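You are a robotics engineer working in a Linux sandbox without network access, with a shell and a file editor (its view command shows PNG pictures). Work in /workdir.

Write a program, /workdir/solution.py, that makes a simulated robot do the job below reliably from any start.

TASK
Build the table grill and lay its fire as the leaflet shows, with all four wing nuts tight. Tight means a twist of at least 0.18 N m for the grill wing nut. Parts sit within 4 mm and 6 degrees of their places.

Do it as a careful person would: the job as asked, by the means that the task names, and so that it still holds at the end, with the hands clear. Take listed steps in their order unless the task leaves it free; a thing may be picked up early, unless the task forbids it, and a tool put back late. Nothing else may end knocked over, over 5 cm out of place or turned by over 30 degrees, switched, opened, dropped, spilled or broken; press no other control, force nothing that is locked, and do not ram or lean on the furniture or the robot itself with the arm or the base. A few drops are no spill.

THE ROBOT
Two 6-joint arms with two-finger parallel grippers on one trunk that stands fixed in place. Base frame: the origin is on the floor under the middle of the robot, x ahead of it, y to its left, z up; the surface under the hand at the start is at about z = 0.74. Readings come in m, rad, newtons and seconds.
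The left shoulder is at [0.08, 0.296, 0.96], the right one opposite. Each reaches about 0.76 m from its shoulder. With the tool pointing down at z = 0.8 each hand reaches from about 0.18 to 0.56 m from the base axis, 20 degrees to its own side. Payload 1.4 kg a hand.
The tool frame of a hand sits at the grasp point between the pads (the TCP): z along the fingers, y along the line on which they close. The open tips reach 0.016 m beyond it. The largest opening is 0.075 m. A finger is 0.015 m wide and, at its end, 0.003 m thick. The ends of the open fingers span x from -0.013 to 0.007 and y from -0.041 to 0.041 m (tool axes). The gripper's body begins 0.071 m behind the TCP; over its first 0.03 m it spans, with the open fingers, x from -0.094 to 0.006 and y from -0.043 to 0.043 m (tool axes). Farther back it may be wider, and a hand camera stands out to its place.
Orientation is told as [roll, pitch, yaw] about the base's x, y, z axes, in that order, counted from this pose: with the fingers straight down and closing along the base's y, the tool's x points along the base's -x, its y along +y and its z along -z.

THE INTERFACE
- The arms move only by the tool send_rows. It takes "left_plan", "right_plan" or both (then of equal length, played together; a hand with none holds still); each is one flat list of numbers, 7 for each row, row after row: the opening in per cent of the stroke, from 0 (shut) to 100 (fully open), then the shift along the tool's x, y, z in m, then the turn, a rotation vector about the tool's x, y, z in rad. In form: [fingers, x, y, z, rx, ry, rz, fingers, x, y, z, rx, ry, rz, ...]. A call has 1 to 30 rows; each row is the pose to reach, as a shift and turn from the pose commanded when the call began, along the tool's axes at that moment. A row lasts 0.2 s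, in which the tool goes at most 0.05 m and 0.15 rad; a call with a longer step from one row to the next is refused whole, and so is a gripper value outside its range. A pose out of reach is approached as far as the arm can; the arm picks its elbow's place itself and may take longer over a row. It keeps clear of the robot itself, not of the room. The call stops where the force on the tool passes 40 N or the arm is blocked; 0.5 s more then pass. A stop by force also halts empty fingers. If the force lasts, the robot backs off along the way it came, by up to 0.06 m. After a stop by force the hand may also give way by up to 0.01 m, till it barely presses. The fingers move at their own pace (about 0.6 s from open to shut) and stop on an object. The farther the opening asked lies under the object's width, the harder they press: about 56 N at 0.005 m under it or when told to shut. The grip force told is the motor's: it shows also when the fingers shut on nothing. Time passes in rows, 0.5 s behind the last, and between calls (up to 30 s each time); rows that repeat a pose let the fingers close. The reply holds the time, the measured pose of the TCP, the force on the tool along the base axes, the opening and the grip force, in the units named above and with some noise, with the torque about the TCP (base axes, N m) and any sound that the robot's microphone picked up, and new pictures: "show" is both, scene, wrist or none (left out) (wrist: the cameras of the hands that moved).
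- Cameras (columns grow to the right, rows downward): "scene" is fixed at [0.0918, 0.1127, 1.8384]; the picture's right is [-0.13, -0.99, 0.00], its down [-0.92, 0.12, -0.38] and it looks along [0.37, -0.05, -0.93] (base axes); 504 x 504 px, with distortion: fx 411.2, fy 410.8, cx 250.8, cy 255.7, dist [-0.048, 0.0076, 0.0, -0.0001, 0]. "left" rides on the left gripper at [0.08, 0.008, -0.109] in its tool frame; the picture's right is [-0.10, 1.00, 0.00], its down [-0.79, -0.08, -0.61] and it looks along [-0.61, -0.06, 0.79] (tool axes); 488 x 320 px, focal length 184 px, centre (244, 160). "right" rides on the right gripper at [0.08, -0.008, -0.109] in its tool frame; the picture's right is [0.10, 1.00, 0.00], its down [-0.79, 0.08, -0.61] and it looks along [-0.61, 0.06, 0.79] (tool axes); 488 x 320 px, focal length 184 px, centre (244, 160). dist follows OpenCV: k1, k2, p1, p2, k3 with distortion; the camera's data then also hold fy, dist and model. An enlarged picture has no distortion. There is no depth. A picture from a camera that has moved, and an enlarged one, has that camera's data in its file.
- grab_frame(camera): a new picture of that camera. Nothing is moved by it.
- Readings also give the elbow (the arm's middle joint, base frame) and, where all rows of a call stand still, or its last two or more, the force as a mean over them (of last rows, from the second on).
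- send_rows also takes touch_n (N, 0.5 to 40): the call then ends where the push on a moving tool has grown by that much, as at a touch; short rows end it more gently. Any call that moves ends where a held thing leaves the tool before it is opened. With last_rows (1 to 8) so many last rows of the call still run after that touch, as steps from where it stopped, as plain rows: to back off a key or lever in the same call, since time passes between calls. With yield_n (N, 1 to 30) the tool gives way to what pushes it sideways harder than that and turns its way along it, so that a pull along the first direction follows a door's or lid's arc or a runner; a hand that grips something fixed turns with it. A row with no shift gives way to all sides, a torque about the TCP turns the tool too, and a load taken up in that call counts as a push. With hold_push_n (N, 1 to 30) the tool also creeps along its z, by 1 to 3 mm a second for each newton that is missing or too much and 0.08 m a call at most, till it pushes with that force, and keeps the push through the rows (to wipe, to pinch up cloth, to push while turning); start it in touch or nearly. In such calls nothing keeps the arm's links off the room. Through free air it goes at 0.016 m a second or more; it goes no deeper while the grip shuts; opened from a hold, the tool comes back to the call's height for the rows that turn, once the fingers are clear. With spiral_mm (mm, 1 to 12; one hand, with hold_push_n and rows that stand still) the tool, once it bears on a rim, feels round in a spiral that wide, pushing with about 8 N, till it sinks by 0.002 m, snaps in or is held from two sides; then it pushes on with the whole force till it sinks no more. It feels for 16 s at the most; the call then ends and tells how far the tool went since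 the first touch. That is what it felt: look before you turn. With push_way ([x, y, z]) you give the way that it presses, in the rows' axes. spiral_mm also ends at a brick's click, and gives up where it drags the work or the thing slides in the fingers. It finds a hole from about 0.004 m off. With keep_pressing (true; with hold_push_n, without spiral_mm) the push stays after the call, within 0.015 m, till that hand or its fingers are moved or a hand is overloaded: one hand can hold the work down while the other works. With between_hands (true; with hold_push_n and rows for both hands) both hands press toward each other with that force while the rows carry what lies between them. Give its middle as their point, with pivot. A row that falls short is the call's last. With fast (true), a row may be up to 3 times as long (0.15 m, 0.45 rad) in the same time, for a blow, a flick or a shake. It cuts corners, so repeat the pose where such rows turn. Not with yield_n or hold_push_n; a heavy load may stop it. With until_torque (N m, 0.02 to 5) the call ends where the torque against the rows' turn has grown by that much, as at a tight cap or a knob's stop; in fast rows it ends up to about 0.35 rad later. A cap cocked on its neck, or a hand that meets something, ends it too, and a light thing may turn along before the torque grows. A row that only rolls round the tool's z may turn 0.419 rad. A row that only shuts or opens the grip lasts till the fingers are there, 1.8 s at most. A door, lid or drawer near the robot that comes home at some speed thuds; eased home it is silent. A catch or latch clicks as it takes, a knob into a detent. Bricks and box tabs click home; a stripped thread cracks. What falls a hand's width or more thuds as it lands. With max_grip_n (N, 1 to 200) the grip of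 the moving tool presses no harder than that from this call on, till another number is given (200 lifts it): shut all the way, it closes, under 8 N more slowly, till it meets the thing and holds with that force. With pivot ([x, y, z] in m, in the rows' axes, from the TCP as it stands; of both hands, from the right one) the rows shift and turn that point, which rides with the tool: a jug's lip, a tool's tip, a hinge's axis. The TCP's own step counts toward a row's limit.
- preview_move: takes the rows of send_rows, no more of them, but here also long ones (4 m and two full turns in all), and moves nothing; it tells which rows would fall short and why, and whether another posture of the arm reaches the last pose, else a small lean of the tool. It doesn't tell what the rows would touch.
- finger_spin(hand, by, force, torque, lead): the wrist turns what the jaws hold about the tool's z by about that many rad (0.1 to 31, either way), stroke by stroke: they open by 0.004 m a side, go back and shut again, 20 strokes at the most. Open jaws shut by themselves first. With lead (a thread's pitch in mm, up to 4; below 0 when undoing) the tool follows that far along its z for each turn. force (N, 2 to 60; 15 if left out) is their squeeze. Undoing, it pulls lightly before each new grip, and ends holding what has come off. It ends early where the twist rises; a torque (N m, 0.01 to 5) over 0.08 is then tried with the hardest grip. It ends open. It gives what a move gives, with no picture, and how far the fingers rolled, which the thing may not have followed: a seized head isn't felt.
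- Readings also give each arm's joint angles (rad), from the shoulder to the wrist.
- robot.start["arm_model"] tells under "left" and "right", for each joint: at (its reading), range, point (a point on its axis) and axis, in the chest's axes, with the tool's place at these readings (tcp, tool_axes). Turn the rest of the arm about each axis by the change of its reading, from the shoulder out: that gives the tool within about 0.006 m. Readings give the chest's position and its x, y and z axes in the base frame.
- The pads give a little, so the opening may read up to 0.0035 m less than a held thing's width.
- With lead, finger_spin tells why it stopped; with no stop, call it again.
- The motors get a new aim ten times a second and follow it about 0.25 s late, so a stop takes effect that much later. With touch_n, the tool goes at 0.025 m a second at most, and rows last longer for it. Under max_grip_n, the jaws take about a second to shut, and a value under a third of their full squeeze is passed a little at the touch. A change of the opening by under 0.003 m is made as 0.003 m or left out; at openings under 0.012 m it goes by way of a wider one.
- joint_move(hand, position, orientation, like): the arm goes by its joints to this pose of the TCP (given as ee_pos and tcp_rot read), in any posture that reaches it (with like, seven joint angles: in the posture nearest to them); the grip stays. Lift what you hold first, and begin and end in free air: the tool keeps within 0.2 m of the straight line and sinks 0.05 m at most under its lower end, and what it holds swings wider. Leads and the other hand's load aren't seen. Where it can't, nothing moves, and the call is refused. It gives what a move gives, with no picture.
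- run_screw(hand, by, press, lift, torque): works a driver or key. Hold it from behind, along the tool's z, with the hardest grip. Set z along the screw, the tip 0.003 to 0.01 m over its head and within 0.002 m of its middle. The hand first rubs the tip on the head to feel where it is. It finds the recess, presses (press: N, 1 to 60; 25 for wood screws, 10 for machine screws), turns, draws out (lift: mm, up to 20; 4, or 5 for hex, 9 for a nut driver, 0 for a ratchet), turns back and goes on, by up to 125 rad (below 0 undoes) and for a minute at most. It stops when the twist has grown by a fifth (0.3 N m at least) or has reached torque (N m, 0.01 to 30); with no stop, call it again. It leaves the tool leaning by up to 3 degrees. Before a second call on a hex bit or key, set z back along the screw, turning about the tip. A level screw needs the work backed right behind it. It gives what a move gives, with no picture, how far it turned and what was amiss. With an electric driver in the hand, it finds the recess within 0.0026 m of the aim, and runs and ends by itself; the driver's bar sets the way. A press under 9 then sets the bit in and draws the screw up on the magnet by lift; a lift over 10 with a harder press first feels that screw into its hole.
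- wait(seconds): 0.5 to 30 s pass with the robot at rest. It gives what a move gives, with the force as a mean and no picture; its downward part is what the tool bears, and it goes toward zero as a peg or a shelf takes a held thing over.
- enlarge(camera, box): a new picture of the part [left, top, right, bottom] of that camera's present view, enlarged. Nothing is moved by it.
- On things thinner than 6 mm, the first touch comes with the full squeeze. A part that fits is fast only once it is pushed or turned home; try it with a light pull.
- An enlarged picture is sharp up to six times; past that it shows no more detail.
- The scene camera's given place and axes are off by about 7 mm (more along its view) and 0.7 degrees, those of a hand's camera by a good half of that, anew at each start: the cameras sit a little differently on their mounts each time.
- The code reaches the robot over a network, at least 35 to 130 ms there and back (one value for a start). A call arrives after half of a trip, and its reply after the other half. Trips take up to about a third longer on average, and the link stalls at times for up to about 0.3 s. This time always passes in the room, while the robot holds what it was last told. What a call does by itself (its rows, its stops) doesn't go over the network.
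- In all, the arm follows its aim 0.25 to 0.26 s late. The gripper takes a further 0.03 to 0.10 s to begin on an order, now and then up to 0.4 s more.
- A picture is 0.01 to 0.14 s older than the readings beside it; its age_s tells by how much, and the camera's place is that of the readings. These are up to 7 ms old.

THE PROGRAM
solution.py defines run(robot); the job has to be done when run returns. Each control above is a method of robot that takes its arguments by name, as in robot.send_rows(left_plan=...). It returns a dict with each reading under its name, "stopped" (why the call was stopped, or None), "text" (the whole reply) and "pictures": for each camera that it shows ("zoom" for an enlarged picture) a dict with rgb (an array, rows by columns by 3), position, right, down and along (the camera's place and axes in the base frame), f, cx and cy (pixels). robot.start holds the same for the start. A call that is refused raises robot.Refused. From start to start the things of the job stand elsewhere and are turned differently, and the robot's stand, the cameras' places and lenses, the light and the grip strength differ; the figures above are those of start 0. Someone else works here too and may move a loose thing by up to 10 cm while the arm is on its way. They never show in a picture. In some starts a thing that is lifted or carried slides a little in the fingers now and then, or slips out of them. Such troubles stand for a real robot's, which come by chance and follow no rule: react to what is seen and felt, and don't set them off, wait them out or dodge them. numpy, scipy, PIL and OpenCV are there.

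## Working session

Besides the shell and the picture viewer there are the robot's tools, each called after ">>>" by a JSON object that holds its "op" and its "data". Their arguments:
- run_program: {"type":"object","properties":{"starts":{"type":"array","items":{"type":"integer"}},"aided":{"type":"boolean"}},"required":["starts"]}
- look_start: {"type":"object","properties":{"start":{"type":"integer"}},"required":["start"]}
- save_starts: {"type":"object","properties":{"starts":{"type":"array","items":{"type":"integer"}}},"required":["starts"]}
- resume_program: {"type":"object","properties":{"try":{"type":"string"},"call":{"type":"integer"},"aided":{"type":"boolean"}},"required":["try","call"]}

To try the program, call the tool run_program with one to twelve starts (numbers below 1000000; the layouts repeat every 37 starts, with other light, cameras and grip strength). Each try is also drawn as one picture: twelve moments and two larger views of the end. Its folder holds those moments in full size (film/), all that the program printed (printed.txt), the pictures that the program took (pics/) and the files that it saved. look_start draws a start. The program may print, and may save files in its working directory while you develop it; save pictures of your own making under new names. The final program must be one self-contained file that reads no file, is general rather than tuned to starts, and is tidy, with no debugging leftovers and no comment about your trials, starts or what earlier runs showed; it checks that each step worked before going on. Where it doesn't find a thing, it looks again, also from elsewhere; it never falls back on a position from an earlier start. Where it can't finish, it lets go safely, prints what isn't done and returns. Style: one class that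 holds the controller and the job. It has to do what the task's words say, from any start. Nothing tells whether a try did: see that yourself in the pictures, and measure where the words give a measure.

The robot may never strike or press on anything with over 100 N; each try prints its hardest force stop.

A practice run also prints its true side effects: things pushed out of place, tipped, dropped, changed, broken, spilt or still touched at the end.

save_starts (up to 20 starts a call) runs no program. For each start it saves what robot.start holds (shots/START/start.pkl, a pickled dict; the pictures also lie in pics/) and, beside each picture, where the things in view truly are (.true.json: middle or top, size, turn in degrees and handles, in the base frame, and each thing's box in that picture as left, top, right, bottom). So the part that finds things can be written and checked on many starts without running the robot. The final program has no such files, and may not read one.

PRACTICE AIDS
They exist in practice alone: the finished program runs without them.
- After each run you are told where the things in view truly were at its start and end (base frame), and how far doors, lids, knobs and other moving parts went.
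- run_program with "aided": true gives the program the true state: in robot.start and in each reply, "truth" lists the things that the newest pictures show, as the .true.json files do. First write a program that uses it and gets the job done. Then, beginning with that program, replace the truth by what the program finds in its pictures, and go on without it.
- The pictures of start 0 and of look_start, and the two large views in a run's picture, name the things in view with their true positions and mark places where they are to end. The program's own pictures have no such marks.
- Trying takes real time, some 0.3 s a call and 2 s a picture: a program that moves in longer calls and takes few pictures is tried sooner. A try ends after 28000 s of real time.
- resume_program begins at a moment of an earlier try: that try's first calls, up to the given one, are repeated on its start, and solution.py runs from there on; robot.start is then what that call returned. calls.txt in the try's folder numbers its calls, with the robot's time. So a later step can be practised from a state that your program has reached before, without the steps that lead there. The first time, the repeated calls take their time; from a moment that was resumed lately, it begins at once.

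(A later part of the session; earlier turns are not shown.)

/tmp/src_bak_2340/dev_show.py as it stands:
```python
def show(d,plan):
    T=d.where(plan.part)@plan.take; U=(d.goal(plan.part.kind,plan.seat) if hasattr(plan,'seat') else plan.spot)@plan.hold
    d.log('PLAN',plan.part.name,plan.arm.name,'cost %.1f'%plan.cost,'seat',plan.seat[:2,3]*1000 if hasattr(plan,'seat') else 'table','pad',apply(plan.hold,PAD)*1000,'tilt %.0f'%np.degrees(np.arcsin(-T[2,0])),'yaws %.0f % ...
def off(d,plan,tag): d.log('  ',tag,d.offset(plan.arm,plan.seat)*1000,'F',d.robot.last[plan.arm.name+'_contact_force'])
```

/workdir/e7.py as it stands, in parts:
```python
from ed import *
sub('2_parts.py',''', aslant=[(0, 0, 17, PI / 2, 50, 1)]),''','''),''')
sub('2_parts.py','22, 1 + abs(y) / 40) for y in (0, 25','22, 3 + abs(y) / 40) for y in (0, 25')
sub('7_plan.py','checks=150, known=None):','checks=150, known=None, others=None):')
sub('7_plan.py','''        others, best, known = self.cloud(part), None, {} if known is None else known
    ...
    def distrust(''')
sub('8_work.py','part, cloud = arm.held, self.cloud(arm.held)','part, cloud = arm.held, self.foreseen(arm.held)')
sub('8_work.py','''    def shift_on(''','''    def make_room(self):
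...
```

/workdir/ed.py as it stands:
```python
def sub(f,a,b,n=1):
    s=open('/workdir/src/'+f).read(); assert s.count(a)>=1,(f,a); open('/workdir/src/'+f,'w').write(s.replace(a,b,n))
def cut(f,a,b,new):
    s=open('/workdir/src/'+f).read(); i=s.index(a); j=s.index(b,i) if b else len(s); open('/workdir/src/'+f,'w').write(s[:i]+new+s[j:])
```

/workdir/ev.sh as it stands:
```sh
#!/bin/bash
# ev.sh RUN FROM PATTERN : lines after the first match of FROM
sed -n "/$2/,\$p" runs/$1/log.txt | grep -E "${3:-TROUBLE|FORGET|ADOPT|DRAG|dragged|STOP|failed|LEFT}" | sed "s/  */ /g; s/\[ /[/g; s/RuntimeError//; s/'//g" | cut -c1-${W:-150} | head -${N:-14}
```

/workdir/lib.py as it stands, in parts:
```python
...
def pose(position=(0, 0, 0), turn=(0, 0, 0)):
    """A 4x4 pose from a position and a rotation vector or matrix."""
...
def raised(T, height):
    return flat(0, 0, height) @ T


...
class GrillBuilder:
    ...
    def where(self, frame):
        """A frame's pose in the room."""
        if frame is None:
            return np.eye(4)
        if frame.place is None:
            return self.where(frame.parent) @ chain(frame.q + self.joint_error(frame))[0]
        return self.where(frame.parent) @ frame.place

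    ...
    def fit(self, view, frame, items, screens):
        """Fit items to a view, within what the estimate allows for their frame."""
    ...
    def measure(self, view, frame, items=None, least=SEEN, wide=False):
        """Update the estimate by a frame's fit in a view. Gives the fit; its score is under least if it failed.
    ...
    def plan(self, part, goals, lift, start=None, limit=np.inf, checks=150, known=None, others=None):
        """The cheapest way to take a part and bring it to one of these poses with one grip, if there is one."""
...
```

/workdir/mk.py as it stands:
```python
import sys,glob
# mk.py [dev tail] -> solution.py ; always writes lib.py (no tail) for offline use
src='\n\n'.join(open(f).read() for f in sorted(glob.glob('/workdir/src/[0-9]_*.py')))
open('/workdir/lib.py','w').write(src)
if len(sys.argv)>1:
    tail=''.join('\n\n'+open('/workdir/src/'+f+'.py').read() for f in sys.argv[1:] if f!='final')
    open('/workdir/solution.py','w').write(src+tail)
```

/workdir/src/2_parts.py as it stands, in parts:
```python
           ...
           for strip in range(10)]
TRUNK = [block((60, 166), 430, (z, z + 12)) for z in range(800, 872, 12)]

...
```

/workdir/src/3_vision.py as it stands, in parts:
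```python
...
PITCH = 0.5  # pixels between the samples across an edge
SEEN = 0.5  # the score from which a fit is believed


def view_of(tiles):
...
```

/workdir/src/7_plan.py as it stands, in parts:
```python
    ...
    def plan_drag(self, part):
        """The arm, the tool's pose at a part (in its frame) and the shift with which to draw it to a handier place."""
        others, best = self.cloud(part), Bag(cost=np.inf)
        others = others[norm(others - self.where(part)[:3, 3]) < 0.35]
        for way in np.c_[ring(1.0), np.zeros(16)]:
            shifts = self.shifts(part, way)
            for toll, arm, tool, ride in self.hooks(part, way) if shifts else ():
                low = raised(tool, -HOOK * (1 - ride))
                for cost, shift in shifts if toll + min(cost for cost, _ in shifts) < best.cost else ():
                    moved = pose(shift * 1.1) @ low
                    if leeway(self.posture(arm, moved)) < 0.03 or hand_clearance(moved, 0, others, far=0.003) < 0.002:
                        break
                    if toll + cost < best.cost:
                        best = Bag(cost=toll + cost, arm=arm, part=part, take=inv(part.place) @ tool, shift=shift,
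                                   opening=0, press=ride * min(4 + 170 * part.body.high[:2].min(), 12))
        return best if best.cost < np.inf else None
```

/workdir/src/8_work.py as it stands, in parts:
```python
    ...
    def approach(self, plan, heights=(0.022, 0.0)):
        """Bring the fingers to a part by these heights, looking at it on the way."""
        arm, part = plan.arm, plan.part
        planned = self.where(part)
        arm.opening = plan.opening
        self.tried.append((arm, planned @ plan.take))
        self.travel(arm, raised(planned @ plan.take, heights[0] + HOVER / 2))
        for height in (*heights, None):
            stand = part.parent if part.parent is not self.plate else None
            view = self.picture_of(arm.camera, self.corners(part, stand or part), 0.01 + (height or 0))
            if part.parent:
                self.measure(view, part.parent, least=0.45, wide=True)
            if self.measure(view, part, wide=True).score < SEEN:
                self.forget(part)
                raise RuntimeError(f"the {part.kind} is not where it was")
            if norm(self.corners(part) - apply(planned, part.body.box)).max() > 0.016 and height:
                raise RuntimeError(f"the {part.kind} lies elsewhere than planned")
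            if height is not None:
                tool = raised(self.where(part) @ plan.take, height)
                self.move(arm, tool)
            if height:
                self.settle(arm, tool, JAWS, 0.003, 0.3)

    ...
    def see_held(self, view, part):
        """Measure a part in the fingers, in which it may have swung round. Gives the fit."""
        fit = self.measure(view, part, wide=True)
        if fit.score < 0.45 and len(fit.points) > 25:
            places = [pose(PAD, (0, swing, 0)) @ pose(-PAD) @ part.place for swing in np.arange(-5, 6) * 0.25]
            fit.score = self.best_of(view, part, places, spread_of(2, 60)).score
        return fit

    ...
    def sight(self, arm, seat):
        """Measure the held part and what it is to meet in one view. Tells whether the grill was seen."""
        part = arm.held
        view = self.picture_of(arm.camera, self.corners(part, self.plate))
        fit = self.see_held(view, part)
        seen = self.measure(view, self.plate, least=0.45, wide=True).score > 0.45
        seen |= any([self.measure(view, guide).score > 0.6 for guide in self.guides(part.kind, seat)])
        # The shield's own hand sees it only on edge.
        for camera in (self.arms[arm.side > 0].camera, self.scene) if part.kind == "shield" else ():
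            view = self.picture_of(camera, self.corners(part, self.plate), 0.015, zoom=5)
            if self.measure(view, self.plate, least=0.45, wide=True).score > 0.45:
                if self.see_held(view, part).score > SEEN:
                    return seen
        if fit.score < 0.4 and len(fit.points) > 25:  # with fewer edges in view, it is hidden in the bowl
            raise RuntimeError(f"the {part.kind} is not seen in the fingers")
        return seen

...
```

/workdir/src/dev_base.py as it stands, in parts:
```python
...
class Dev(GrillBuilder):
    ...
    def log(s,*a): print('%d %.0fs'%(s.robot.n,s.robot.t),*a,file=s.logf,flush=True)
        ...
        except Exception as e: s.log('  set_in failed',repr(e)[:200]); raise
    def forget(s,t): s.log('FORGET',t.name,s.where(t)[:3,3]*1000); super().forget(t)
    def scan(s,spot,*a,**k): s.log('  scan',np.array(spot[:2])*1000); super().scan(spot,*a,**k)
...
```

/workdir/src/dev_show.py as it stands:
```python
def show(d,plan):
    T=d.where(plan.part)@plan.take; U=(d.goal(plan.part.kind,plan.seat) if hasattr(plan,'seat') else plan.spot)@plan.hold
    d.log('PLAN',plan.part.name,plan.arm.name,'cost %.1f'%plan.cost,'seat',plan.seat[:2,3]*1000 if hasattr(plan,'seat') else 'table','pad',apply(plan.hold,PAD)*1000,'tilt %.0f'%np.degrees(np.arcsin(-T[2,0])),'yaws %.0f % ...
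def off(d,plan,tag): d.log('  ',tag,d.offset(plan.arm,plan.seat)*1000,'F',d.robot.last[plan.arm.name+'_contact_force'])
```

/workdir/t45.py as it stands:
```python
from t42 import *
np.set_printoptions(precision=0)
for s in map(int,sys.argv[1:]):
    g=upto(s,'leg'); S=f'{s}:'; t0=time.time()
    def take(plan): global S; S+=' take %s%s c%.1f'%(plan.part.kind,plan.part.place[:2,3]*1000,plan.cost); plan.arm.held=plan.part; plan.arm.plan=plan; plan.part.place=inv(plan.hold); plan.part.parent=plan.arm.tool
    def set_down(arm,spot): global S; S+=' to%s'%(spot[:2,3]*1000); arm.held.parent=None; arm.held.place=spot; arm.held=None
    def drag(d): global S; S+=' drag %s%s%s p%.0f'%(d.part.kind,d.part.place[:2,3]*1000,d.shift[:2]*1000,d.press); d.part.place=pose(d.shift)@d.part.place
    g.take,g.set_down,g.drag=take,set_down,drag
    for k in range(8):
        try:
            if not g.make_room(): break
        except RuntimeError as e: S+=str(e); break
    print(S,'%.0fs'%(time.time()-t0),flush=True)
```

```bash
cd /workdir; python3 - <<'E'
from ed import *
sub('dev_base.py',"def forget(s,t): s.log('FORGET',t.name,s.where(t)[:3,3]*1000); super().forget(t)","def forget(s,t,m=True): m and s.log('FORGET',t.name,s.where(t)[:3,3]*1000); super().forget(t,m)")
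sub('dev_show.py',"else plan.spot)","else getattr(plan,'spot',plan.part.place))")
E
grep -l "slipped" runs/0[345]*/log.txt | while read f; do echo $f; grep -m2 "slipped" $f | cut -c1-170; done; grep -h "left the tool" runs/*/calls.log | cut -c1-200 | head -8; for s in 5 9 14; do N=6 W=150 ./ev.sh 055_start$s DRAG "DRAG|forced|STOP"; done
```

```text
runs/039_start0/log.txt
73 99s TROUBLE pan RuntimeError('the pan slipped out of the fingers') ['shift_on', 'mount', 'take', 'take', 'move', 'drive', 'send', 'send', 'call']
runs/043_start8/log.txt
    raise RuntimeError(f"the {part.kind} slipped out of the fingers")
RuntimeError: the shield slipped out of the fingers
runs/044_start10/log.txt
511 480s TROUBLE shield RuntimeError('the shield slipped out of the fingers') ['shift_on', 'mount', 'take', 'take', 'withdraw', 'move', 'move', 'drive', 'send', 'send', '
591 547s   set_in failed RuntimeError('the shield slipped out of the fingers')
runs/049_start8/log.txt
566 547s TROUBLE shield RuntimeError('the shield slipped out of the fingers') ['shift_on', 'mount', 'take', 'take', 'draw_out', 'move', 'move', 'drive', 'send', 'send', '
    raise RuntimeError(f"the {part.kind} slipped out of the fingers")
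runs/050_start8/log.txt
552 533s TROUBLE shield RuntimeError('the shield slipped out of the fingers') ['shift_on', 'mount', 'take', 'take', 'draw_out', 'move', 'move', 'drive', 'send', 'send', '
    raise RuntimeError(f"the {part.kind} slipped out of the fingers")
runs/052_start10/log.txt
520 456s TROUBLE bowl RuntimeError('the bowl slipped out of the fingers') ['shift_on', 'mount', 'take', 'take', 'withdraw', 'move', 'move', 'drive', 'send', 'send', 'call
382 301.9 send_rows {'left_plan': 18} stopped in row 5 (left hand): the held thing left the tool; the commanded pose is now the measured one [1.0, -0.5, 0.4] [0.0, -0.01, 0.02] 0.0 44.0 ["left joints 
73 98.8 send_rows {'left_plan': 5} stopped in row 5 (left hand): the held thing left the tool; the commanded pose is now the measured one [0.3, 0.0, 0.3] [0.0, -0.05, 0.01] 0.0 43.2 ["left joints allo
89 130.1 send_rows {'right_plan': 3} stopped in row 3 (right hand): the held thing left the tool; the commanded pose is now the measured one [-1.1, 0.0, 0.3] [0.04, 0.03, 0.04] 0.0 18.5 ["right joints
511 480.1 send_rows {'right_plan': 4} stopped in row 4 (right hand): the held thing left the tool; the commanded pose is now the measured one [0.6, 0.4, -0.2] [0.01, 0.0, 0.03] 0.0 42.2 ["right joints
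591 546.9 send_rows {'right_plan': 7} stopped in row 7 (right hand): the held thing left the tool; the commanded pose is now the measured one [0.1, 0.3, 0.4] [0.05, -0.01, 0.01] 0.0 42.3 ["right joint
566 547.3 send_rows {'right_plan': 3} stopped in row 3 (right hand): the held thing left the tool; the commanded pose is now the measured one [0.9, 0.6, -1.0] [-0.03, 0.02, 0.03] 0.0 12.5 ["right join
552 532.9 send_rows {'right_plan': 3} stopped in row 3 (right hand): the held thing left the tool; the commanded pose is now the measured one [-8.2, -3.3, -0.6] [-0.02, 0.03, -0.02] 0.0 39.2 ["right j
520 455.7 send_rows {'left_plan': 5} stopped in row 5 (left hand): the held thing left the tool; the commanded pose is now the measured one [-0.4, -0.3, -0.5] [0.0, -0.03, -0.02] 0.0 37.1 ["left joint
116 124s DRAG handle 30 right [189.9 -99.4] by [27.7 -11.5] at [-21.3 -0.8 15.6] lean 34 p 3
118 147s STOP out of reach
121 150s DRAG handle 30 left [189.9 -99.4] by [28.3 -28.3] at [-21.3 11.7 16.8] lean 29 p 2
123 174s STOP out of reach
126 177s DRAG handle 30 right [189.9 -99.4] by [28.3 -28.3] at [-21.3 11.7 16.8] lean 29 p 2
136 204s forced [-0. -0. -1.2] z 765.8 off [1.9 1. 3.4] F [-0.6, 0.5, 4.5] w 0.0 40.2
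71 92s DRAG log 27 left [603.5 42. ] by [-0. -70.] at [-15.2 8.6 31. ] lean 34 p 0
84 108s DRAG log 34 right [602.7 42.9] by [-11.5 27.7] at [19.8 0.4 31.5] lean 40 p 0
97 138s DRAG log 35 left [603. 43.] by [-0. -70.] at [-15.6 7.6 30.8] lean 34 p 1
110 152s DRAG log 36 right [603.1 43.2] by [-0. -70.] at [-15. 8.1 31.5] lean 40 p 2
123 183s DRAG log 37 left [603.2 43. ] by [-0. -70.] at [-17.7 28.6 29.1] lean 29 p 0
129 196s forced [-0. -0. -0.] z 774.1 off [-1. 0.1 -1. ] F [-4.8, 1.1, 2.6] w 0.0 39.2
79 93s DRAG nut 28 left [208.1 268.5] by [30. 0.] at [-24.3 2.6 18.9] lean 23 p 2
80 106s STOP out of reach
83 110s DRAG nut 28 left [208.1 268.5] by [30. 0.] at [-24.3 2.6 18.9] lean 23 p 2
90 130s forced [-0. -0. -0.8] z 764.2 off [-1.3 -0.4 -1.4] F [0.4, 1.4, 2.9] w 0.0 40.3
91 132s forced [1.1 0. -1.6] z 763.6 off [5.9 -0.3 -2. ] F [-3.5, 0.9, 1.4] w 0.0 40.0
```

```bash
cd /workdir; grep -h "out of reach" runs/055_start5/calls.log runs/055_start14/calls.log | cut -c1-520; N=14 W=170 ./ev.sh 055_start9 DRAG "." ; N=12 W=170 ./ev.sh 055_start14 "83 110s DRAG" "."
```

```text
118 147.3 send_rows {'right_plan': 21} None [-1.6, -0.8, 1.2] [0.05, 0.11, 0.05] 0.0 40.0 ["right hand out of reach, approached as far as the arm can: row 19 (row 19: the arm would meet the robot's body; short by 0.022 m and 0.017 rad)", "right joints allow a turn about the tool's z of: [2.967, -1.222]"]
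123 173.5 send_rows {'left_plan': 27} None [-0.9, 1.1, 0.9] [0.0, 0.07, -0.07] 0.0 38.3 ["left hand out of reach, approached as far as the arm can: row 25 (row 25: the arm would meet the robot's body; short by 0.033 m and 0.0 rad)", "left joints allow a turn about the tool's z of: [3.84, -0.175]"]
80 106.4 send_rows {'left_plan': 11} None [3.8, -1.5, -2.0] [0.14, 0.07, 0.0] 0.0 36.0 ["left hand out of reach, approached as far as the arm can: row 10 (row 10: the arm would meet the robot's body; short by 0.005 m and 0.017 rad)", "left joints allow a turn about the tool's z of: [0.873, -3.491]"]
71 92s DRAG log 27 left [603.5 42. ] by [-0. -70.] at [-15.2 8.6 31. ] lean 34 p 0
74 100s see log 27 0.77 48 [-1. 1.8 1.5 2.7 -0.8 3.4] m0.6
76 102s see log 27 0.00 0 [0. 0. 0. 0. 0. 0.] m0.0
76 102s FORGET log 27 [603.5 42. 740. ]
76 102s dragged []
76 102s TROUBLE (the log is not where it was)
78 104s scan [603.5 42. ]
84 108s see grate 14 0.67 308 [2.7 -1. 1. 0.6 -2.1 -2.9] m0.8
84 108s see shield stand 16 0.56 307 [-0.1 0.6 -0.3 1.5 -0.3 0.2] m0.7
84 108s see leg stand 18 0.62 219 [-0.1 2.1 0.7 0.5 1.5 -0.5] m1.8
84 108s ADOPT log [603.1 42.7 739.6] up 1.0
84 108s see log 34 0.75 75 [-0.2 -0.2 -0.2 -0.1 0. -2.4] m0.1
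84 108s == CHECKPOINT recovered real 130 cpu 27
84 108s DRAG log 34 right [602.7 42.9] by [-11.5 27.7] at [19.8 0.4 31.5] lean 40 p 0
83 110s DRAG nut 28 left [208.1 268.5] by [30. 0.] at [-24.3 2.6 18.9] lean 23 p 2
86 127s anchor moved [-0.5 -0.1 -2. ]
87 127s see nut 28 0.69 183 [-1.5 1.5 -0.8 7.6 5.8 -6.6] m0.7
89 128s see nut 28 0.62 202 [-0.5 1. -0.2 5.3 1.1 -0.3] m1.0
90 130s forced [-0. -0. -0.8] z 764.2 off [-1.3 -0.4 -1.4] F [0.4, 1.4, 2.9] w 0.0 40.3
91 132s forced [1.1 0. -1.6] z 763.6 off [5.9 -0.3 -2. ] F [-3.5, 0.9, 1.4] w 0.0 40.0
93 135s dragged []
93 135s Traceback (most recent call last):
 File "solution.py", line 2246, in dev_run
 try: body(d)
 ~~~~^^^
 File "solution.py", line 2261, in body
```

```bash
cd /workdir; cat > e8.py <<'E'
from ed import *
sub('2_parts.py','range(800, 872, 12)','range(776, 872, 12)')
sub('7_plan.py','''                    moved = pose(shift * 1.1) @ low
''','''                    moved = pose(shift * 1.1) @ low if shift.any() else raised(tool, 0.03)
''')
sub('8_work.py','''            if self.measure(view, part, wide=True).score < SEEN:
                self.forget(part)
                raise RuntimeError(f"the {part.kind} is not where''','''            fit = self.measure(view, part, wide=True)
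            if fit.score < SEEN and len(fit.points) > HIDDEN:
                self.forget(part)
                raise RuntimeError(f"the {part.kind} is not where''')
sub('8_work.py','''len(fit.points) > 25:  # with fewer edges in view, it is hidden in the bowl''','len(fit.points) > HIDDEN:')
sub('8_work.py','''len(fit.points) > 25:''','len(fit.points) > HIDDEN:')
sub('3_vision.py','''is believed
''','''is believed
HIDDEN = 22  # with no more points of its edges in view, a poor fit tells nothing against a thing
''')
E
python3 e8.py; python3 mk.py; timeout 300 python3 t45.py 5 14 | sed 's/  */ /g; s/\. / /g;s/\.\]/]/g'; python3 mk.py dev_base dev_show dev_x8
```

```text
5: drag handle[184 93][40 0] p3 drag handle[ 194 -103][ 31 -74] p1 24s
14: drag nut[209 271][30 0] p1 9s
```

>>> {"op": "run_program", "data": {"starts": [5,17,18,9,7,14,3,4]}}

```text
start 5: the program ran to its end; ended at 779 s after 714 calls; force stops 0; side effects: none; picture: runs/056_start5/film.png
truly, at the start (base frame, m): grill foot plate middle [0.331, 0.032, 0.752], turned 91.0 degrees; ash pan middle [0.26, 0.323, 0.748], turned -91.0 degrees; grill leg middle [0.485, 0.181, 0.789], turned -90.0 degrees; grill leg middle [0.485, 0.137, 0.789], turned -90.0 degrees; grill leg middle [0.485, 0.093, 0.789], turned -90.0 degrees; grill leg middle [0.485, 0.049, 0.789], turned -90.0 degrees; fire bowl middle [0.491, 0.354, 0.762], turned 107.0 degrees; grill handle middle [0.184, 0.093, 0.747], turned 9.0 degrees; grill handle middle [0.194, -0.103, 0.747], turned -18.0 degrees; charcoal grate middle [0.604, -0.309, 0.747], turned -162.0 degrees; charcoal log middle [0.228, -0.289, 0.754], turned -149.0 degrees; charcoal log middle [0.514, -0.181, 0.754], turned -23.0 degrees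; charcoal log middle [0.277, -0.427, 0.754], turned -144.0 degrees; wood-wool firelighter middle [0.342, -0.458, 0.755], turned -150.0 degrees; wood-wool firelighter middle [0.448, -0.152, 0.755], turned 179.0 degrees; cooking rack middle [0.363, -0.248, 0.759], turned -82.0 degrees
truly, at the end (base frame, m): grill foot plate middle [0.331, 0.032, 0.752], turned 91.0 degrees; ash pan middle [0.33, 0.033, 0.754], turned 91.0 degrees; grill leg middle [0.384, 0.133, 0.791], turned 1.0 degrees; grill leg middle [0.278, -0.069, 0.791], turned 1.0 degrees; grill leg middle [0.388, -0.067, 0.791], turned -179.0 degrees; grill leg middle [0.275, 0.131, 0.791], turned 1.0 degrees; fire bowl middle [0.332, 0.032, 0.788], turned -89.0 degrees; grill handle middle [0.235, 0.109, 0.751], turned 157.0 degrees; grill handle middle [0.33, 0.132, 0.818], turned 91.0 degrees; charcoal grate middle [0.604, -0.309, 0.747], turned -162.0 degrees; charcoal log middle [0.228, -0.289, 0.754], turned -149.0 degrees; charcoal log middle [0.514, -0.181, 0.754], turned -23.0 degrees; charcoal log middle [0.277, -0.427, 0.754], turned -144.0 degrees; wood-wool firelighter middle [0.342, -0.458, 0.755], turned -150.0 degrees; wood-wool firelighter middle [0.448, -0.152, 0.755], turned 179.0 degrees; cooking rack middle [0.363, -0.248, 0.759], turned -82.0 degrees
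Trouble: the right arm was stopped on its way: out of reach
Trouble: the right arm was stopped on its way: out of reach
Trouble: the right arm was stopped on its way: out of reach
Trouble: the left arm was stopped on its way: out of reach
Trouble: the left arm was stopped on its way: out of reach
Trouble: the left arm was stopped on its way: out of reach
Trouble: no grip brings the handle to its place
TimeoutError: too many troubles

start 17: the program ran to its end; ended at 700 s after 759 calls; force stops 0; side effects: none; picture: runs/056_start17/film.png
truly, at the start (base frame, m): grill foot plate middle [0.493, 0.18, 0.752], turned -96.0 degrees; ash pan middle [0.465, 0.609, 0.748], turned -82.0 degrees; grill leg middle [0.635, 0.331, 0.789], turned -90.0 degrees; grill leg middle [0.635, 0.287, 0.789], turned -90.0 degrees; grill leg middle [0.635, 0.243, 0.789], turned -90.0 degrees; grill leg middle [0.635, 0.199, 0.789], turned -90.0 degrees; fire bowl middle [0.753, 0.56, 0.762], turned 51.0 degrees; grill handle middle [0.418, 0.359, 0.747], turned -112.0 degrees; grill handle middle [0.347, 0.166, 0.747], turned -24.0 degrees; charcoal grate middle [0.79, -0.172, 0.747], turned -80.0 degrees; charcoal log middle [0.5, -0.353, 0.754], turned 32.0 degrees; charcoal log middle [0.42, -0.199, 0.754], turned -26.0 degrees; charcoal log middle [0.521, -0.207, 0.754], turned -174.0 degrees; wood-wool firelighter middle [0.498, -0.275, 0.755], turned 8.0 degrees; wood-wool firelighter middle [0.35, 0.067, 0.755], turned 180.0 degrees; cooking rack middle [0.527, -0.057, 0.759], turned 73.0 degrees
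truly, at the end (base frame, m): grill foot plate middle [0.493, 0.18, 0.752], turned -96.0 degrees; ash pan middle [0.494, 0.18, 0.754], turned 84.0 degrees; grill leg middle [0.538, 0.076, 0.791], turned -6.0 degrees; grill leg middle [0.449, 0.285, 0.791], turned -6.0 degrees; grill leg middle [0.558, 0.275, 0.791], turned -96.0 degrees; grill leg middle [0.428, 0.087, 0.791], turned 174.0 degrees; fire bowl middle [0.494, 0.181, 0.788], turned -96.0 degrees; grill handle middle [0.483, 0.081, 0.818], turned -96.0 degrees; grill handle middle [0.346, 0.167, 0.751], turned 78.0 degrees; charcoal grate middle [0.79, -0.172, 0.747], turned -80.0 degrees; charcoal log middle [0.5, -0.353, 0.754], turned 32.0 degrees; charcoal log middle [0.42, -0.199, 0.754], turned -26.0 degrees; charcoal log middle [0.521, -0.207, 0.754], turned -174.0 degrees; wood-wool firelighter middle [0.498, -0.275, 0.755], turned 8.0 degrees; wood-wool firelighter middle [0.35, 0.067, 0.755], turned 180.0 degrees; cooking rack middle [0.527, -0.057, 0.759], turned 73.0 degrees
Trouble: the bowl is not where it was
Trouble: the fingers missed the bowl
Trouble: the handle is not where it was
Trouble: no grip brings the handle to its place
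Trouble: no grip brings the handle to its place
Trouble: no grip brings the handle to its place
Trouble: no grip brings the handle to its place
TimeoutError: too many troubles

start 18: the program ran to its end; ended at 1672 s after 1594 calls; force stops 0; side effects: none; picture: runs/056_start18/film.png
truly, at the start (base frame, m): grill foot plate middle [0.425, 0.148, 0.752], turned -87.0 degrees; ash pan middle [0.334, 0.59, 0.748], turned 82.0 degrees; grill leg middle [0.535, 0.281, 0.789], turned -90.0 degrees; grill leg middle [0.535, 0.237, 0.789], turned -90.0 degrees; grill leg middle [0.535, 0.193, 0.789], turned -90.0 degrees; grill leg middle [0.535, 0.149, 0.789], turned -90.0 degrees; fire bowl middle [0.6, 0.527, 0.762], turned -34.0 degrees; grill handle middle [0.495, 0.355, 0.747], turned -81.0 degrees; grill handle middle [0.288, -0.255, 0.747], turned -114.0 degrees; charcoal grate middle [0.461, -0.142, 0.747], turned -85.0 degrees; charcoal log middle [0.26, -0.345, 0.754], turned -26.0 degrees; charcoal log middle [0.66, -0.206, 0.754], turned 3.0 degrees; charcoal log middle [0.725, -0.084, 0.754], turned -144.0 degrees; wood-wool firelighter middle [0.221, 0.041, 0.755], turned -148.0 degrees; wood-wool firelighter middle [0.397, -0.276, 0.755], turned 150.0 degrees; cooking rack middle [0.278, -0.109, 0.759], turned -47.0 degrees
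truly, at the end (base frame, m): grill foot plate middle [0.424, 0.148, 0.752], turned -87.0 degrees; ash pan middle [0.425, 0.148, 0.754], turned -87.0 degrees; grill leg middle [0.484, 0.051, 0.791], turned -179.0 degrees; grill leg middle [0.374, 0.046, 0.791], turned -179.0 degrees; grill leg middle [0.475, 0.251, 0.791], turned -179.0 degrees; grill leg middle [0.365, 0.246, 0.791], turned -179.0 degrees; fire bowl middle [0.425, 0.148, 0.788], turned -87.0 degrees; grill handle middle [0.429, 0.048, 0.818], turned -87.0 degrees; grill handle middle [0.42, 0.248, 0.818], turned -87.0 degrees; charcoal grate middle [0.426, 0.147, 0.776], turned 93.0 degrees; charcoal log middle [0.43, 0.094, 0.788], turned 93.0 degrees; charcoal log middle [0.425, 0.148, 0.788], turned 91.0 degrees; charcoal log middle [0.424, 0.2, 0.788], turned -87.0 degrees; wood-wool firelighter middle [0.426, 0.173, 0.789], turned -153.0 degrees; wood-wool firelighter middle [0.428, 0.122, 0.789], turned 102.0 degrees; cooking rack middle [0.424, 0.148, 0.825], turned -88.0 degrees

start 9: the program ran to its end; ended at 1606 s after 1611 calls; force stops 0; side effects: none; picture: runs/056_start9/film.png
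truly, at the start (base frame, m): grill foot plate middle [0.415, 0.14, 0.752], turned -99.0 degrees; ash pan middle [0.325, 0.5, 0.748], turned 96.0 degrees; grill leg middle [0.535, 0.281, 0.789], turned -90.0 degrees; grill leg middle [0.535, 0.237, 0.789], turned -90.0 degrees; grill leg middle [0.535, 0.193, 0.789], turned -90.0 degrees; grill leg middle [0.535, 0.149, 0.789], turned -90.0 degrees; fire bowl middle [0.507, 0.472, 0.762], turned -97.0 degrees; grill handle middle [0.257, 0.372, 0.747], turned -95.0 degrees; grill handle middle [0.215, 0.003, 0.747], turned -166.0 degrees; charcoal grate middle [0.581, -0.139, 0.747], turned 100.0 degrees; charcoal log middle [0.54, -0.261, 0.754], turned -90.0 degrees; charcoal log middle [0.289, -0.271, 0.754], turned -42.0 degrees; charcoal log middle [0.606, 0.039, 0.754], turned -64.0 degrees; wood-wool firelighter middle [0.233, 0.116, 0.755], turned 176.0 degrees; wood-wool firelighter middle [0.391, -0.266, 0.755], turned -103.0 degrees; cooking rack middle [0.358, -0.104, 0.759], turned -43.0 degrees
truly, at the end (base frame, m): grill foot plate middle [0.415, 0.14, 0.752], turned -99.0 degrees; ash pan middle [0.414, 0.141, 0.754], turned -99.0 degrees; grill leg middle [0.376, 0.247, 0.791], turned -9.0 degrees; grill leg middle [0.485, 0.23, 0.791], turned 81.0 degrees; grill leg middle [0.345, 0.049, 0.791], turned -9.0 degrees; fire bowl middle [0.415, 0.14, 0.788], turned -99.0 degrees; grill handle middle [0.4, 0.042, 0.818], turned -99.0 degrees; grill handle middle [0.176, -0.027, 0.053], turned -34.0 degrees; charcoal grate middle [0.581, -0.139, 0.747], turned 100.0 degrees; charcoal log middle [0.54, -0.261, 0.754], turned -90.0 degrees; charcoal log middle [0.606, 0.039, 0.754], turned -64.0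 degrees; wood-wool firelighter middle [0.233, 0.116, 0.755], turned 176.0 degrees; cooking rack middle [0.358, -0.104, 0.759], turned -43.0 degrees; wind shield middle [0.534, 0.045, 0.783], turned -90.0 degrees; grill wing nut middle [0.24, 0.3, 0.749], turned -177.0 degrees; grill wing nut middle [0.387, 0.338, 0.749], turned -66.0 degrees
Trouble: the handle slipped out of the fingers
Trouble: the handle is not where it was
Trouble: the handle is not found
Trouble: no grip brings the handle to its place
Trouble: no grip brings the handle to its place
solution.py:2231: RuntimeWarning: invalid value encountered in arccos
  s.log('DRAG',plan.part.name,plan.arm.name,a[:2,3]*1000,'by',plan.shift[:2]*1000,'at',apply(plan.take,(0.0015,0,.016))*1000,'lean %.0f p %.0f'%(np.degrees(np.arccos(-T[2,2])),plan.press))
Trouble: the handle is not found
Trouble: the handle is not found
TimeoutError: too many troubles

start 7: the program ran to its end; ended at 1732 s after 1704 calls; force stops 0; side effects: none; picture: runs/056_start7/film.png
truly, at the start (base frame, m): grill foot plate middle [0.443, -0.034, 0.752], turned 110.0 degrees; ash pan middle [0.334, 0.33, 0.748], turned -90.0 degrees; grill leg middle [0.585, 0.131, 0.789], turned -90.0 degrees; grill leg middle [0.585, 0.087, 0.789], turned -90.0 degrees; grill leg middle [0.585, 0.043, 0.789], turned -90.0 degrees; grill leg middle [0.585, -0.001, 0.789], turned -90.0 degrees; fire bowl middle [0.604, 0.38, 0.762], turned -125.0 degrees; grill handle middle [0.275, 0.048, 0.747], turned -6.0 degrees; grill handle middle [0.287, -0.147, 0.747], turned 173.0 degrees; charcoal grate middle [0.693, -0.326, 0.747], turned -180.0 degrees; charcoal log middle [0.35, -0.309, 0.754], turned -179.0 degrees;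 charcoal log middle [0.556, -0.443, 0.754], turned 23.0 degrees; charcoal log middle [0.331, -0.456, 0.754], turned 97.0 degrees; wood-wool firelighter middle [0.365, -0.51, 0.755], turned 72.0 degrees; wood-wool firelighter middle [0.531, -0.373, 0.755], turned 95.0 degrees; cooking rack middle [0.441, -0.269, 0.759], turned -86.0 degrees
truly, at the end (base frame, m): grill foot plate middle [0.443, -0.034, 0.752], turned 110.0 degrees; ash pan middle [0.443, -0.035, 0.754], turned -70.0 degrees; grill leg middle [0.53, -0.109, 0.791], turned -159.0 degrees; grill leg middle [0.426, -0.147, 0.791], turned -162.0 degrees; grill leg middle [0.46, 0.079, 0.791], turned -72.0 degrees; grill leg middle [0.357, 0.041, 0.791], turned -162.0 degrees; fire bowl middle [0.444, -0.034, 0.788], turned -70.0 degrees; grill handle middle [0.409, 0.06, 0.818], turned 110.0 degrees; grill handle middle [0.479, -0.128, 0.818], turned 110.0 degrees; charcoal grate middle [0.443, -0.035, 0.776], turned 111.0 degrees; charcoal log middle [0.442, -0.035, 0.788], turned -69.0 degrees; charcoal log middle [0.425, 0.014, 0.788], turned 111.0 degrees; charcoal log middle [0.462, -0.084, 0.788], turned -69.0 degrees; wood-wool firelighter middle [0.451, -0.058, 0.789], turned 174.0 degrees; wood-wool firelighter middle [0.434, -0.011, 0.789], turned 2.0 degrees; cooking rack middle [0.444, -0.035, 0.825], turned 110.0 degrees

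start 14: the program ran to its end; ended at 1703 s after 1512 calls; force stops 0; side effects: none; picture: runs/056_start14/film.png
truly, at the start (base frame, m): grill foot plate middle [0.394, 0.21, 0.752], turned -86.0 degrees; ash pan middle [0.356, 0.602, 0.748], turned 154.0 degrees; grill leg middle [0.535, 0.331, 0.789], turned -90.0 degrees; grill leg middle [0.535, 0.287, 0.789], turned -90.0 degrees; grill leg middle [0.535, 0.243, 0.789], turned -90.0 degrees; grill leg middle [0.535, 0.199, 0.789], turned -90.0 degrees; fire bowl middle [0.612, 0.509, 0.762], turned -8.0 degrees; grill handle middle [0.272, 0.248, 0.747], turned 6.0 degrees; grill handle middle [0.241, 0.019, 0.747], turned -6.0 degrees; charcoal grate middle [0.589, -0.14, 0.747], turned 82.0 degrees; charcoal log middle [0.25, -0.166, 0.754], turned 8.0 degrees; charcoal log middle [0.309, 0.029, 0.754], turned 11.0 degrees; charcoal log middle [0.406, -0.325, 0.754], turned -10.0 degrees; wood-wool firelighter middle [0.45, -0.186, 0.755], turned 64.0 degrees; wood-wool firelighter middle [0.491, 0.028, 0.755], turned -92.0 degrees; cooking rack middle [0.398, -0.037, 0.759], turned -92.0 degrees
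truly, at the end (base frame, m): grill foot plate middle [0.394, 0.21, 0.752], turned -86.0 degrees; ash pan middle [0.395, 0.209, 0.754], turned -86.0 degrees; grill leg middle [0.441, 0.314, 0.791], turned 2.0 degrees; grill leg middle [0.347, 0.106, 0.791], turned 3.0 degrees; grill leg middle [0.457, 0.114, 0.791], turned 3.0 degrees; grill leg middle [0.332, 0.305, 0.791], turned 92.0 degrees; fire bowl middle [0.395, 0.21, 0.788], turned -86.0 degrees; grill handle middle [0.387, 0.31, 0.818], turned 94.0 degrees; grill handle middle [0.402, 0.11, 0.818], turned 94.0 degrees; charcoal grate middle [0.395, 0.209, 0.776], turned -86.0 degrees; charcoal log middle [0.394, 0.208, 0.788], turned 94.0 degrees; charcoal log middle [0.399, 0.157, 0.788], turned -86.0 degrees; charcoal log middle [0.389, 0.262, 0.788], turned -86.0 degrees; wood-wool firelighter middle [0.393, 0.236, 0.789], turned 106.0 degrees; wood-wool firelighter middle [0.396, 0.183, 0.789], turned -50.0 degrees; cooking rack middle [0.393, 0.211, 0.825], turned -86.0 degrees
Trouble: the nut does not follow the fingers
Trouble: the left arm was stopped on its way: out of reach
Trouble: the left arm was stopped on its way: out of reach

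start 3: the program ran to its end; ended at 1614 s after 1633 calls; force stops 0; side effects: none; picture: runs/056_start3/film.png
truly, at the start (base frame, m): grill foot plate middle [0.364, 0.094, 0.752], turned -93.0 degrees; ash pan middle [0.343, 0.347, 0.748], turned -96.0 degrees; grill leg middle [0.535, 0.181, 0.789], turned -90.0 degrees; grill leg middle [0.535, 0.137, 0.789], turned -90.0 degrees; grill leg middle [0.535, 0.093, 0.789], turned -90.0 degrees; grill leg middle [0.535, 0.049, 0.789], turned -90.0 degrees; fire bowl middle [0.553, 0.405, 0.762], turned -38.0 degrees; grill handle middle [0.227, 0.08, 0.747], turned 8.0 degrees; grill handle middle [0.228, -0.177, 0.747], turned -13.0 degrees; charcoal grate middle [0.372, -0.442, 0.747], turned 172.0 degrees; charcoal log middle [0.483, -0.161, 0.754], turned -85.0 degrees; charcoal log middle [0.241, -0.353, 0.754], turned 155.0 degrees; charcoal log middle [0.512, -0.412, 0.754], turned -158.0 degrees; wood-wool firelighter middle [0.588, -0.313, 0.755], turned 151.0 degrees; wood-wool firelighter middle [0.249, -0.061, 0.755], turned 86.0 degrees; cooking rack middle [0.362, -0.151, 0.759], turned 104.0 degrees
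truly, at the end (base frame, m): grill foot plate middle [0.364, 0.094, 0.752], turned -93.0 degrees; ash pan middle [0.363, 0.094, 0.754], turned 87.0 degrees; grill leg middle [0.314, 0.196, 0.791], turned -5.0 degrees; grill leg middle [0.424, 0.191, 0.791], turned -5.0 degrees; grill leg middle [0.305, -0.003, 0.791], turned 175.0 degrees; grill leg middle [0.414, -0.008, 0.791], turned -95.0 degrees; fire bowl middle [0.364, 0.094, 0.788], turned -92.0 degrees; grill handle middle [0.368, 0.194, 0.818], turned 87.0 degrees; grill handle middle [0.359, -0.005, 0.818], turned -93.0 degrees; charcoal grate middle [0.363, 0.093, 0.776], turned -93.0 degrees; charcoal log middle [0.365, 0.147, 0.788], turned -92.0 degrees; charcoal log middle [0.359, 0.039, 0.788], turned -93.0 degrees; charcoal log middle [0.361, 0.094, 0.788], turned -92.0 degrees; wood-wool firelighter middle [0.359, 0.068, 0.789], turned -113.0 degrees; wood-wool firelighter middle [0.365, 0.119, 0.789], turned 92.0 degrees; cooking rack middle [0.365, 0.095, 0.825], turned 88.0 degrees
Trouble: the right arm was stopped on its way: out of reach

start 4: the program ran to its end; ended at 1743 s after 1564 calls; force stops 0; side effects: none; picture: runs/056_start4/film.png
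truly, at the start (base frame, m): grill foot plate middle [0.411, 0.11, 0.752], turned -90.0 degrees; ash pan middle [0.364, 0.473, 0.748], turned -92.0 degrees; grill leg middle [0.535, 0.281, 0.789], turned -90.0 degrees; grill leg middle [0.535, 0.237, 0.789], turned -90.0 degrees; grill leg middle [0.535, 0.193, 0.789], turned -90.0 degrees; grill leg middle [0.535, 0.149, 0.789], turned -90.0 degrees; fire bowl middle [0.557, 0.487, 0.762], turned -156.0 degrees; grill handle middle [0.266, 0.238, 0.747], turned -178.0 degrees; grill handle middle [0.215, 0.004, 0.747], turned -4.0 degrees; charcoal grate middle [0.511, -0.129, 0.747], turned 81.0 degrees; charcoal log middle [0.235, -0.247, 0.754], turned 25.0 degrees; charcoal log middle [0.576, -0.29, 0.754], turned 58.0 degrees; charcoal log middle [0.392, -0.257, 0.754], turned 30.0 degrees; wood-wool firelighter middle [0.264, -0.054, 0.755], turned 154.0 degrees; wood-wool firelighter middle [0.285, -0.326, 0.755], turned 31.0 degrees; cooking rack middle [0.367, -0.111, 0.759], turned -92.0 degrees
truly, at the end (base frame, m): grill foot plate middle [0.411, 0.11, 0.752], turned -90.0 degrees; ash pan middle [0.411, 0.11, 0.754], turned 90.0 degrees; grill leg middle [0.356, 0.01, 0.791], turned 178.0 degrees; grill leg middle [0.466, 0.21, 0.791], turned 178.0 degrees; grill leg middle [0.356, 0.21, 0.791], turned 178.0 degrees; grill leg middle [0.466, 0.01, 0.791], turned -2.0 degrees; fire bowl middle [0.411, 0.109, 0.788], turned -90.0 degrees; grill handle middle [0.411, 0.01, 0.818], turned -90.0 degrees; grill handle middle [0.411, 0.209, 0.818], turned -91.0 degrees; charcoal grate middle [0.412, 0.11, 0.776], turned 90.0 degrees; charcoal log middle [0.41, 0.162, 0.788], turned 90.0 degrees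; charcoal log middle [0.412, 0.111, 0.788], turned 91.0 degrees; charcoal log middle [0.412, 0.057, 0.788], turned 90.0 degrees; wood-wool firelighter middle [0.263, -0.076, 0.749], turned 150.0 degrees; wood-wool firelighter middle [0.411, 0.136, 0.789], turned 127.0 degrees; cooking rack middle [0.367, -0.111, 0.759], turned -92.0 degrees
Trouble: the right arm was stopped on its way: out of reach
Trouble: the handle slipped out of the fingers
Trouble: the left arm was stopped on its way: out of reach
Trouble: the log slipped out of the fingers
Trouble: the left arm was stopped on its way: out of reach
Trouble: the log slipped out of the fingers
solution.py:2231: RuntimeWarning: invalid value encountered in arccos
  s.log('DRAG',plan.part.name,plan.arm.name,a[:2,3]*1000,'by',plan.shift[:2]*1000,'at',apply(plan.take,(0.0015,0,.016))*1000,'lean %.0f p %.0f'%(np.degrees(np.arccos(-T[2,2])),plan.press))
Trouble: no grip brings the lighter to its place
TimeoutError: too many troubles
```

```bash
cd /workdir; for s in 5 17 9 4; do echo "== $s"; N=24 W=135 ./ev.sh 056_start$s prepared "TROUBLE|FORGET|ADOPT|DRAG|dragged|failed|LEFT" | sed 's/\[shift_on.*//; s/\[make_room.*//; s/\[search.*//'; done
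```

```text
== 5
172 160s DRAG handle 29 right [189.7 -99.8] by [28.3 -28.3] at [-22.2 15.8 15.1] lean 23 p 2
174 184s dragged []
174 184s TROUBLE leg (the right arm was stopped on its way: out of reach) 
177 187s DRAG handle 29 left [189.7 -99.8] by [28.3 -28.3] at [-21.3 11.7 16.8] lean 29 p 2
196 230s ADOPT handle [221.6 -133.9 740.1] up 1.0
196 230s dragged [(array([31.9, -34.1]), 1)]
196 230s DRAG handle 31 right [179. 96.3] by [40. 0.] at [-18.6 -65.5 15.6] lean 40 p 3
197 251s dragged []
197 251s TROUBLE leg (the right arm was stopped on its way: out of reach) 
200 254s DRAG handle 31 left [179. 96.3] by [30.6 73.9] at [-16.3 -78.6 14.9] lean 23 p 1
216 293s ADOPT handle [177.2 169. 740.1] up 1.0
216 293s dragged [(array([-1.7, 72.6]), 8)]
241 326s DRAG handle 35 right [177.3 168.8] by [37. 15.3] at [-21.1 -66.8 14.9] lean 23 p 3
242 344s dragged []
242 344s TROUBLE leg (the right arm was stopped on its way: out of reach) 
605 582s DRAG handle 35 left [176.7 168.3] by [37. 15.3] at [-2.5 0.2 15.1] lean 23 p 6
628 632s ADOPT handle [219.4 179.2 751.2] up 0.0
628 632s dragged [(array([42.7, 10.9]), -11)]
628 632s DRAG handle 36 left [219.4 179.2] by [10. 0.] at [-11.1 -2.2 22.7] lean 6 p 1
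629 640s dragged []
629 640s TROUBLE handle (the left arm was stopped on its way: out of reach) 
632 643s DRAG handle 36 left [219.4 179.2] by [15.3 -37. ] at [-11.8 -80.6 16.3] lean 17 p 1
648 672s ADOPT handle [226.3 138.1 751.1] up 0.0
648 672s dragged [(array([6.9, -41.1]), 0)]
== 17
461 450s DRAG bowl 12 left [753.6 570.9] by [-73.9 -30.6] at [-77.9 62.7 46.4] lean 34 p 6
465 460s FORGET bowl 12 [753.6 570.9 740. ]
465 460s dragged []
465 460s TROUBLE bowl (the bowl is not where it was) 
473 468s ADOPT bowl [716. 655.3 740.6] up 1.0
476 472s DRAG bowl 34 left [715.3 657. ] by [-56.6 -56.6] at [-73.9 17.6 46.8] lean 40 p 7
493 498s ADOPT bowl [657. 596.7 740.3] up 1.0
493 498s dragged [(array([-58.6, -59.8]), -1)]
517 514s TROUBLE bowl (the fingers missed the bowl) 
630 590s FORGET handle 23 [350.7 172.1 740. ]
630 590s TROUBLE handle (the handle is not where it was) 
638 596s ADOPT handle [366.7 165.3 751.4] up 0.0
712 645s DRAG handle 36 left [366.5 165.1] by [-9.2 3.8] at [-11.5 2. -11.5] lean 6 p 0
727 664s ADOPT handle [356.4 171. 751.4] up 0.0
727 664s dragged [(array([-10.1, 5.9]), -81)]
727 664s FORGET handle 37 [356.4 171. 751. ]
727 664s TROUBLE handle (no grip brings the handle to its place) 
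735 673s ADOPT handle [343.9 176.6 751.6] up 0.0
735 673s FORGET handle 38 [343.9 176.6 751. ]
735 673s TROUBLE handle (no grip brings the handle to its place) 
743 682s ADOPT handle [343.8 176.9 751.5] up 0.0
743 682s FORGET handle 39 [343.8 176.9 751. ]
743 682s TROUBLE handle (no grip brings the handle to its place) 
751 690s ADOPT handle [343.8 176.8 751.5] up 0.0
== 9
501 403s FORGET handle 24 [277.7 34.2 857.8]
501 403s set_in failed (the handle slipped out of the fingers)
501 403s TROUBLE handle (the handle slipped out of the fingers) 
572 474s ADOPT handle [330.2 215.4 754. ] up -1.0
572 474s DRAG handle 34 left [330.2 216.3] by [-40. 0.] at [-21.3 2. -0. ] lean 0 p 1
575 483s FORGET handle 34 [330.2 216.3 754. ]
575 483s dragged []
575 483s TROUBLE handle (the handle is not where it was) 
744 660s TROUBLE handle (the handle is not found) []
839 762s ADOPT handle [457.8 -413.4 753.7] up -1.0
839 762s FORGET handle 35 [457.8 -412.8 754. ]
839 762s TROUBLE handle (no grip brings the handle to its place) 
952 879s ADOPT handle [451.4 -406.5 751.2] up 0.0
952 879s FORGET handle 36 [451.4 -407. 751. ]
952 879s TROUBLE handle (no grip brings the handle to its place) 
1065 997s ADOPT handle [454.9 -226.2 750.9] up 0.0
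1065 997s DRAG handle 37 right [454.8 -220.6] by [-0. -30.] at [-10.9 81.3 11.7] lean nan p 0
1093 1026s dragged []
1241 1190s TROUBLE handle (the handle is not found) []
1391 1356s TROUBLE handle (the handle is not found) []
1486 1458s ADOPT handle [453.7 -220.2 751. ] up 0.0
1486 1458s DRAG handle 38 right [453.7 -219.1] by [-0. -30.] at [-10.9 81.3 11.8] lean 0 p 0
1514 1488s dragged []
1606 1590s ADOPT handle [456.6 -191.8 754. ] up -1.0
== 4
574 481s TROUBLE handle (the right arm was stopped on its way: out of reach) 
590 498s FORGET handle 18 [218.6 0.4 782.2]
590 498s TROUBLE handle (the handle slipped out of the fingers) 
600 513s ADOPT handle [217.8 3.1 740.4] up 1.0
625 558s TROUBLE handle (the left arm was stopped on its way: out of reach) 
1206 1370s set_in failed (the grate does not go home)
1429 1538s FORGET log 22 [324.3 50.4 857.7]
1429 1538s set_in failed (the log slipped out of the fingers)
1429 1538s TROUBLE log (the log slipped out of the fingers) 
1438 1545s FORGET lighter 26 [266.4 -59. 740. ]
1438 1545s ADOPT log [266.3 -58.5 740.1] up 1.0
1439 1549s TROUBLE log (the left arm was stopped on its way: out of reach) 
1451 1570s FORGET log 35 [265.9 -58.3 785.1]
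1451 1570s TROUBLE log (the log slipped out of the fingers) 
1461 1583s ADOPT log [286.2 -16.3 740.1] up 1.0
1461 1583s ADOPT lighter [241.2 -117.9 749.2] up 0.0
1540 1679s DRAG lighter 37 left [241.3 -118.2] by [11.5 27.7] at [3.6 -7.7 -10.3] lean nan p 0
1556 1723s ADOPT lighter [272.7 -68.5 749. ] up 0.0
1556 1723s dragged [(array([31.4, 49.8]), -7)]
1556 1723s FORGET lighter 38 [272.7 -68.5 748.9]
1556 1723s TROUBLE lighter (no grip brings the lighter to its place) 
1564 1742s ADOPT lighter [258.4 -94.4 749.1] up 0.0
1564 1742s FORGET lighter 39 [258.1 -94.5 748.9]
1564 1742s TROUBLE lighter (no grip brings the lighter to its place) 
```

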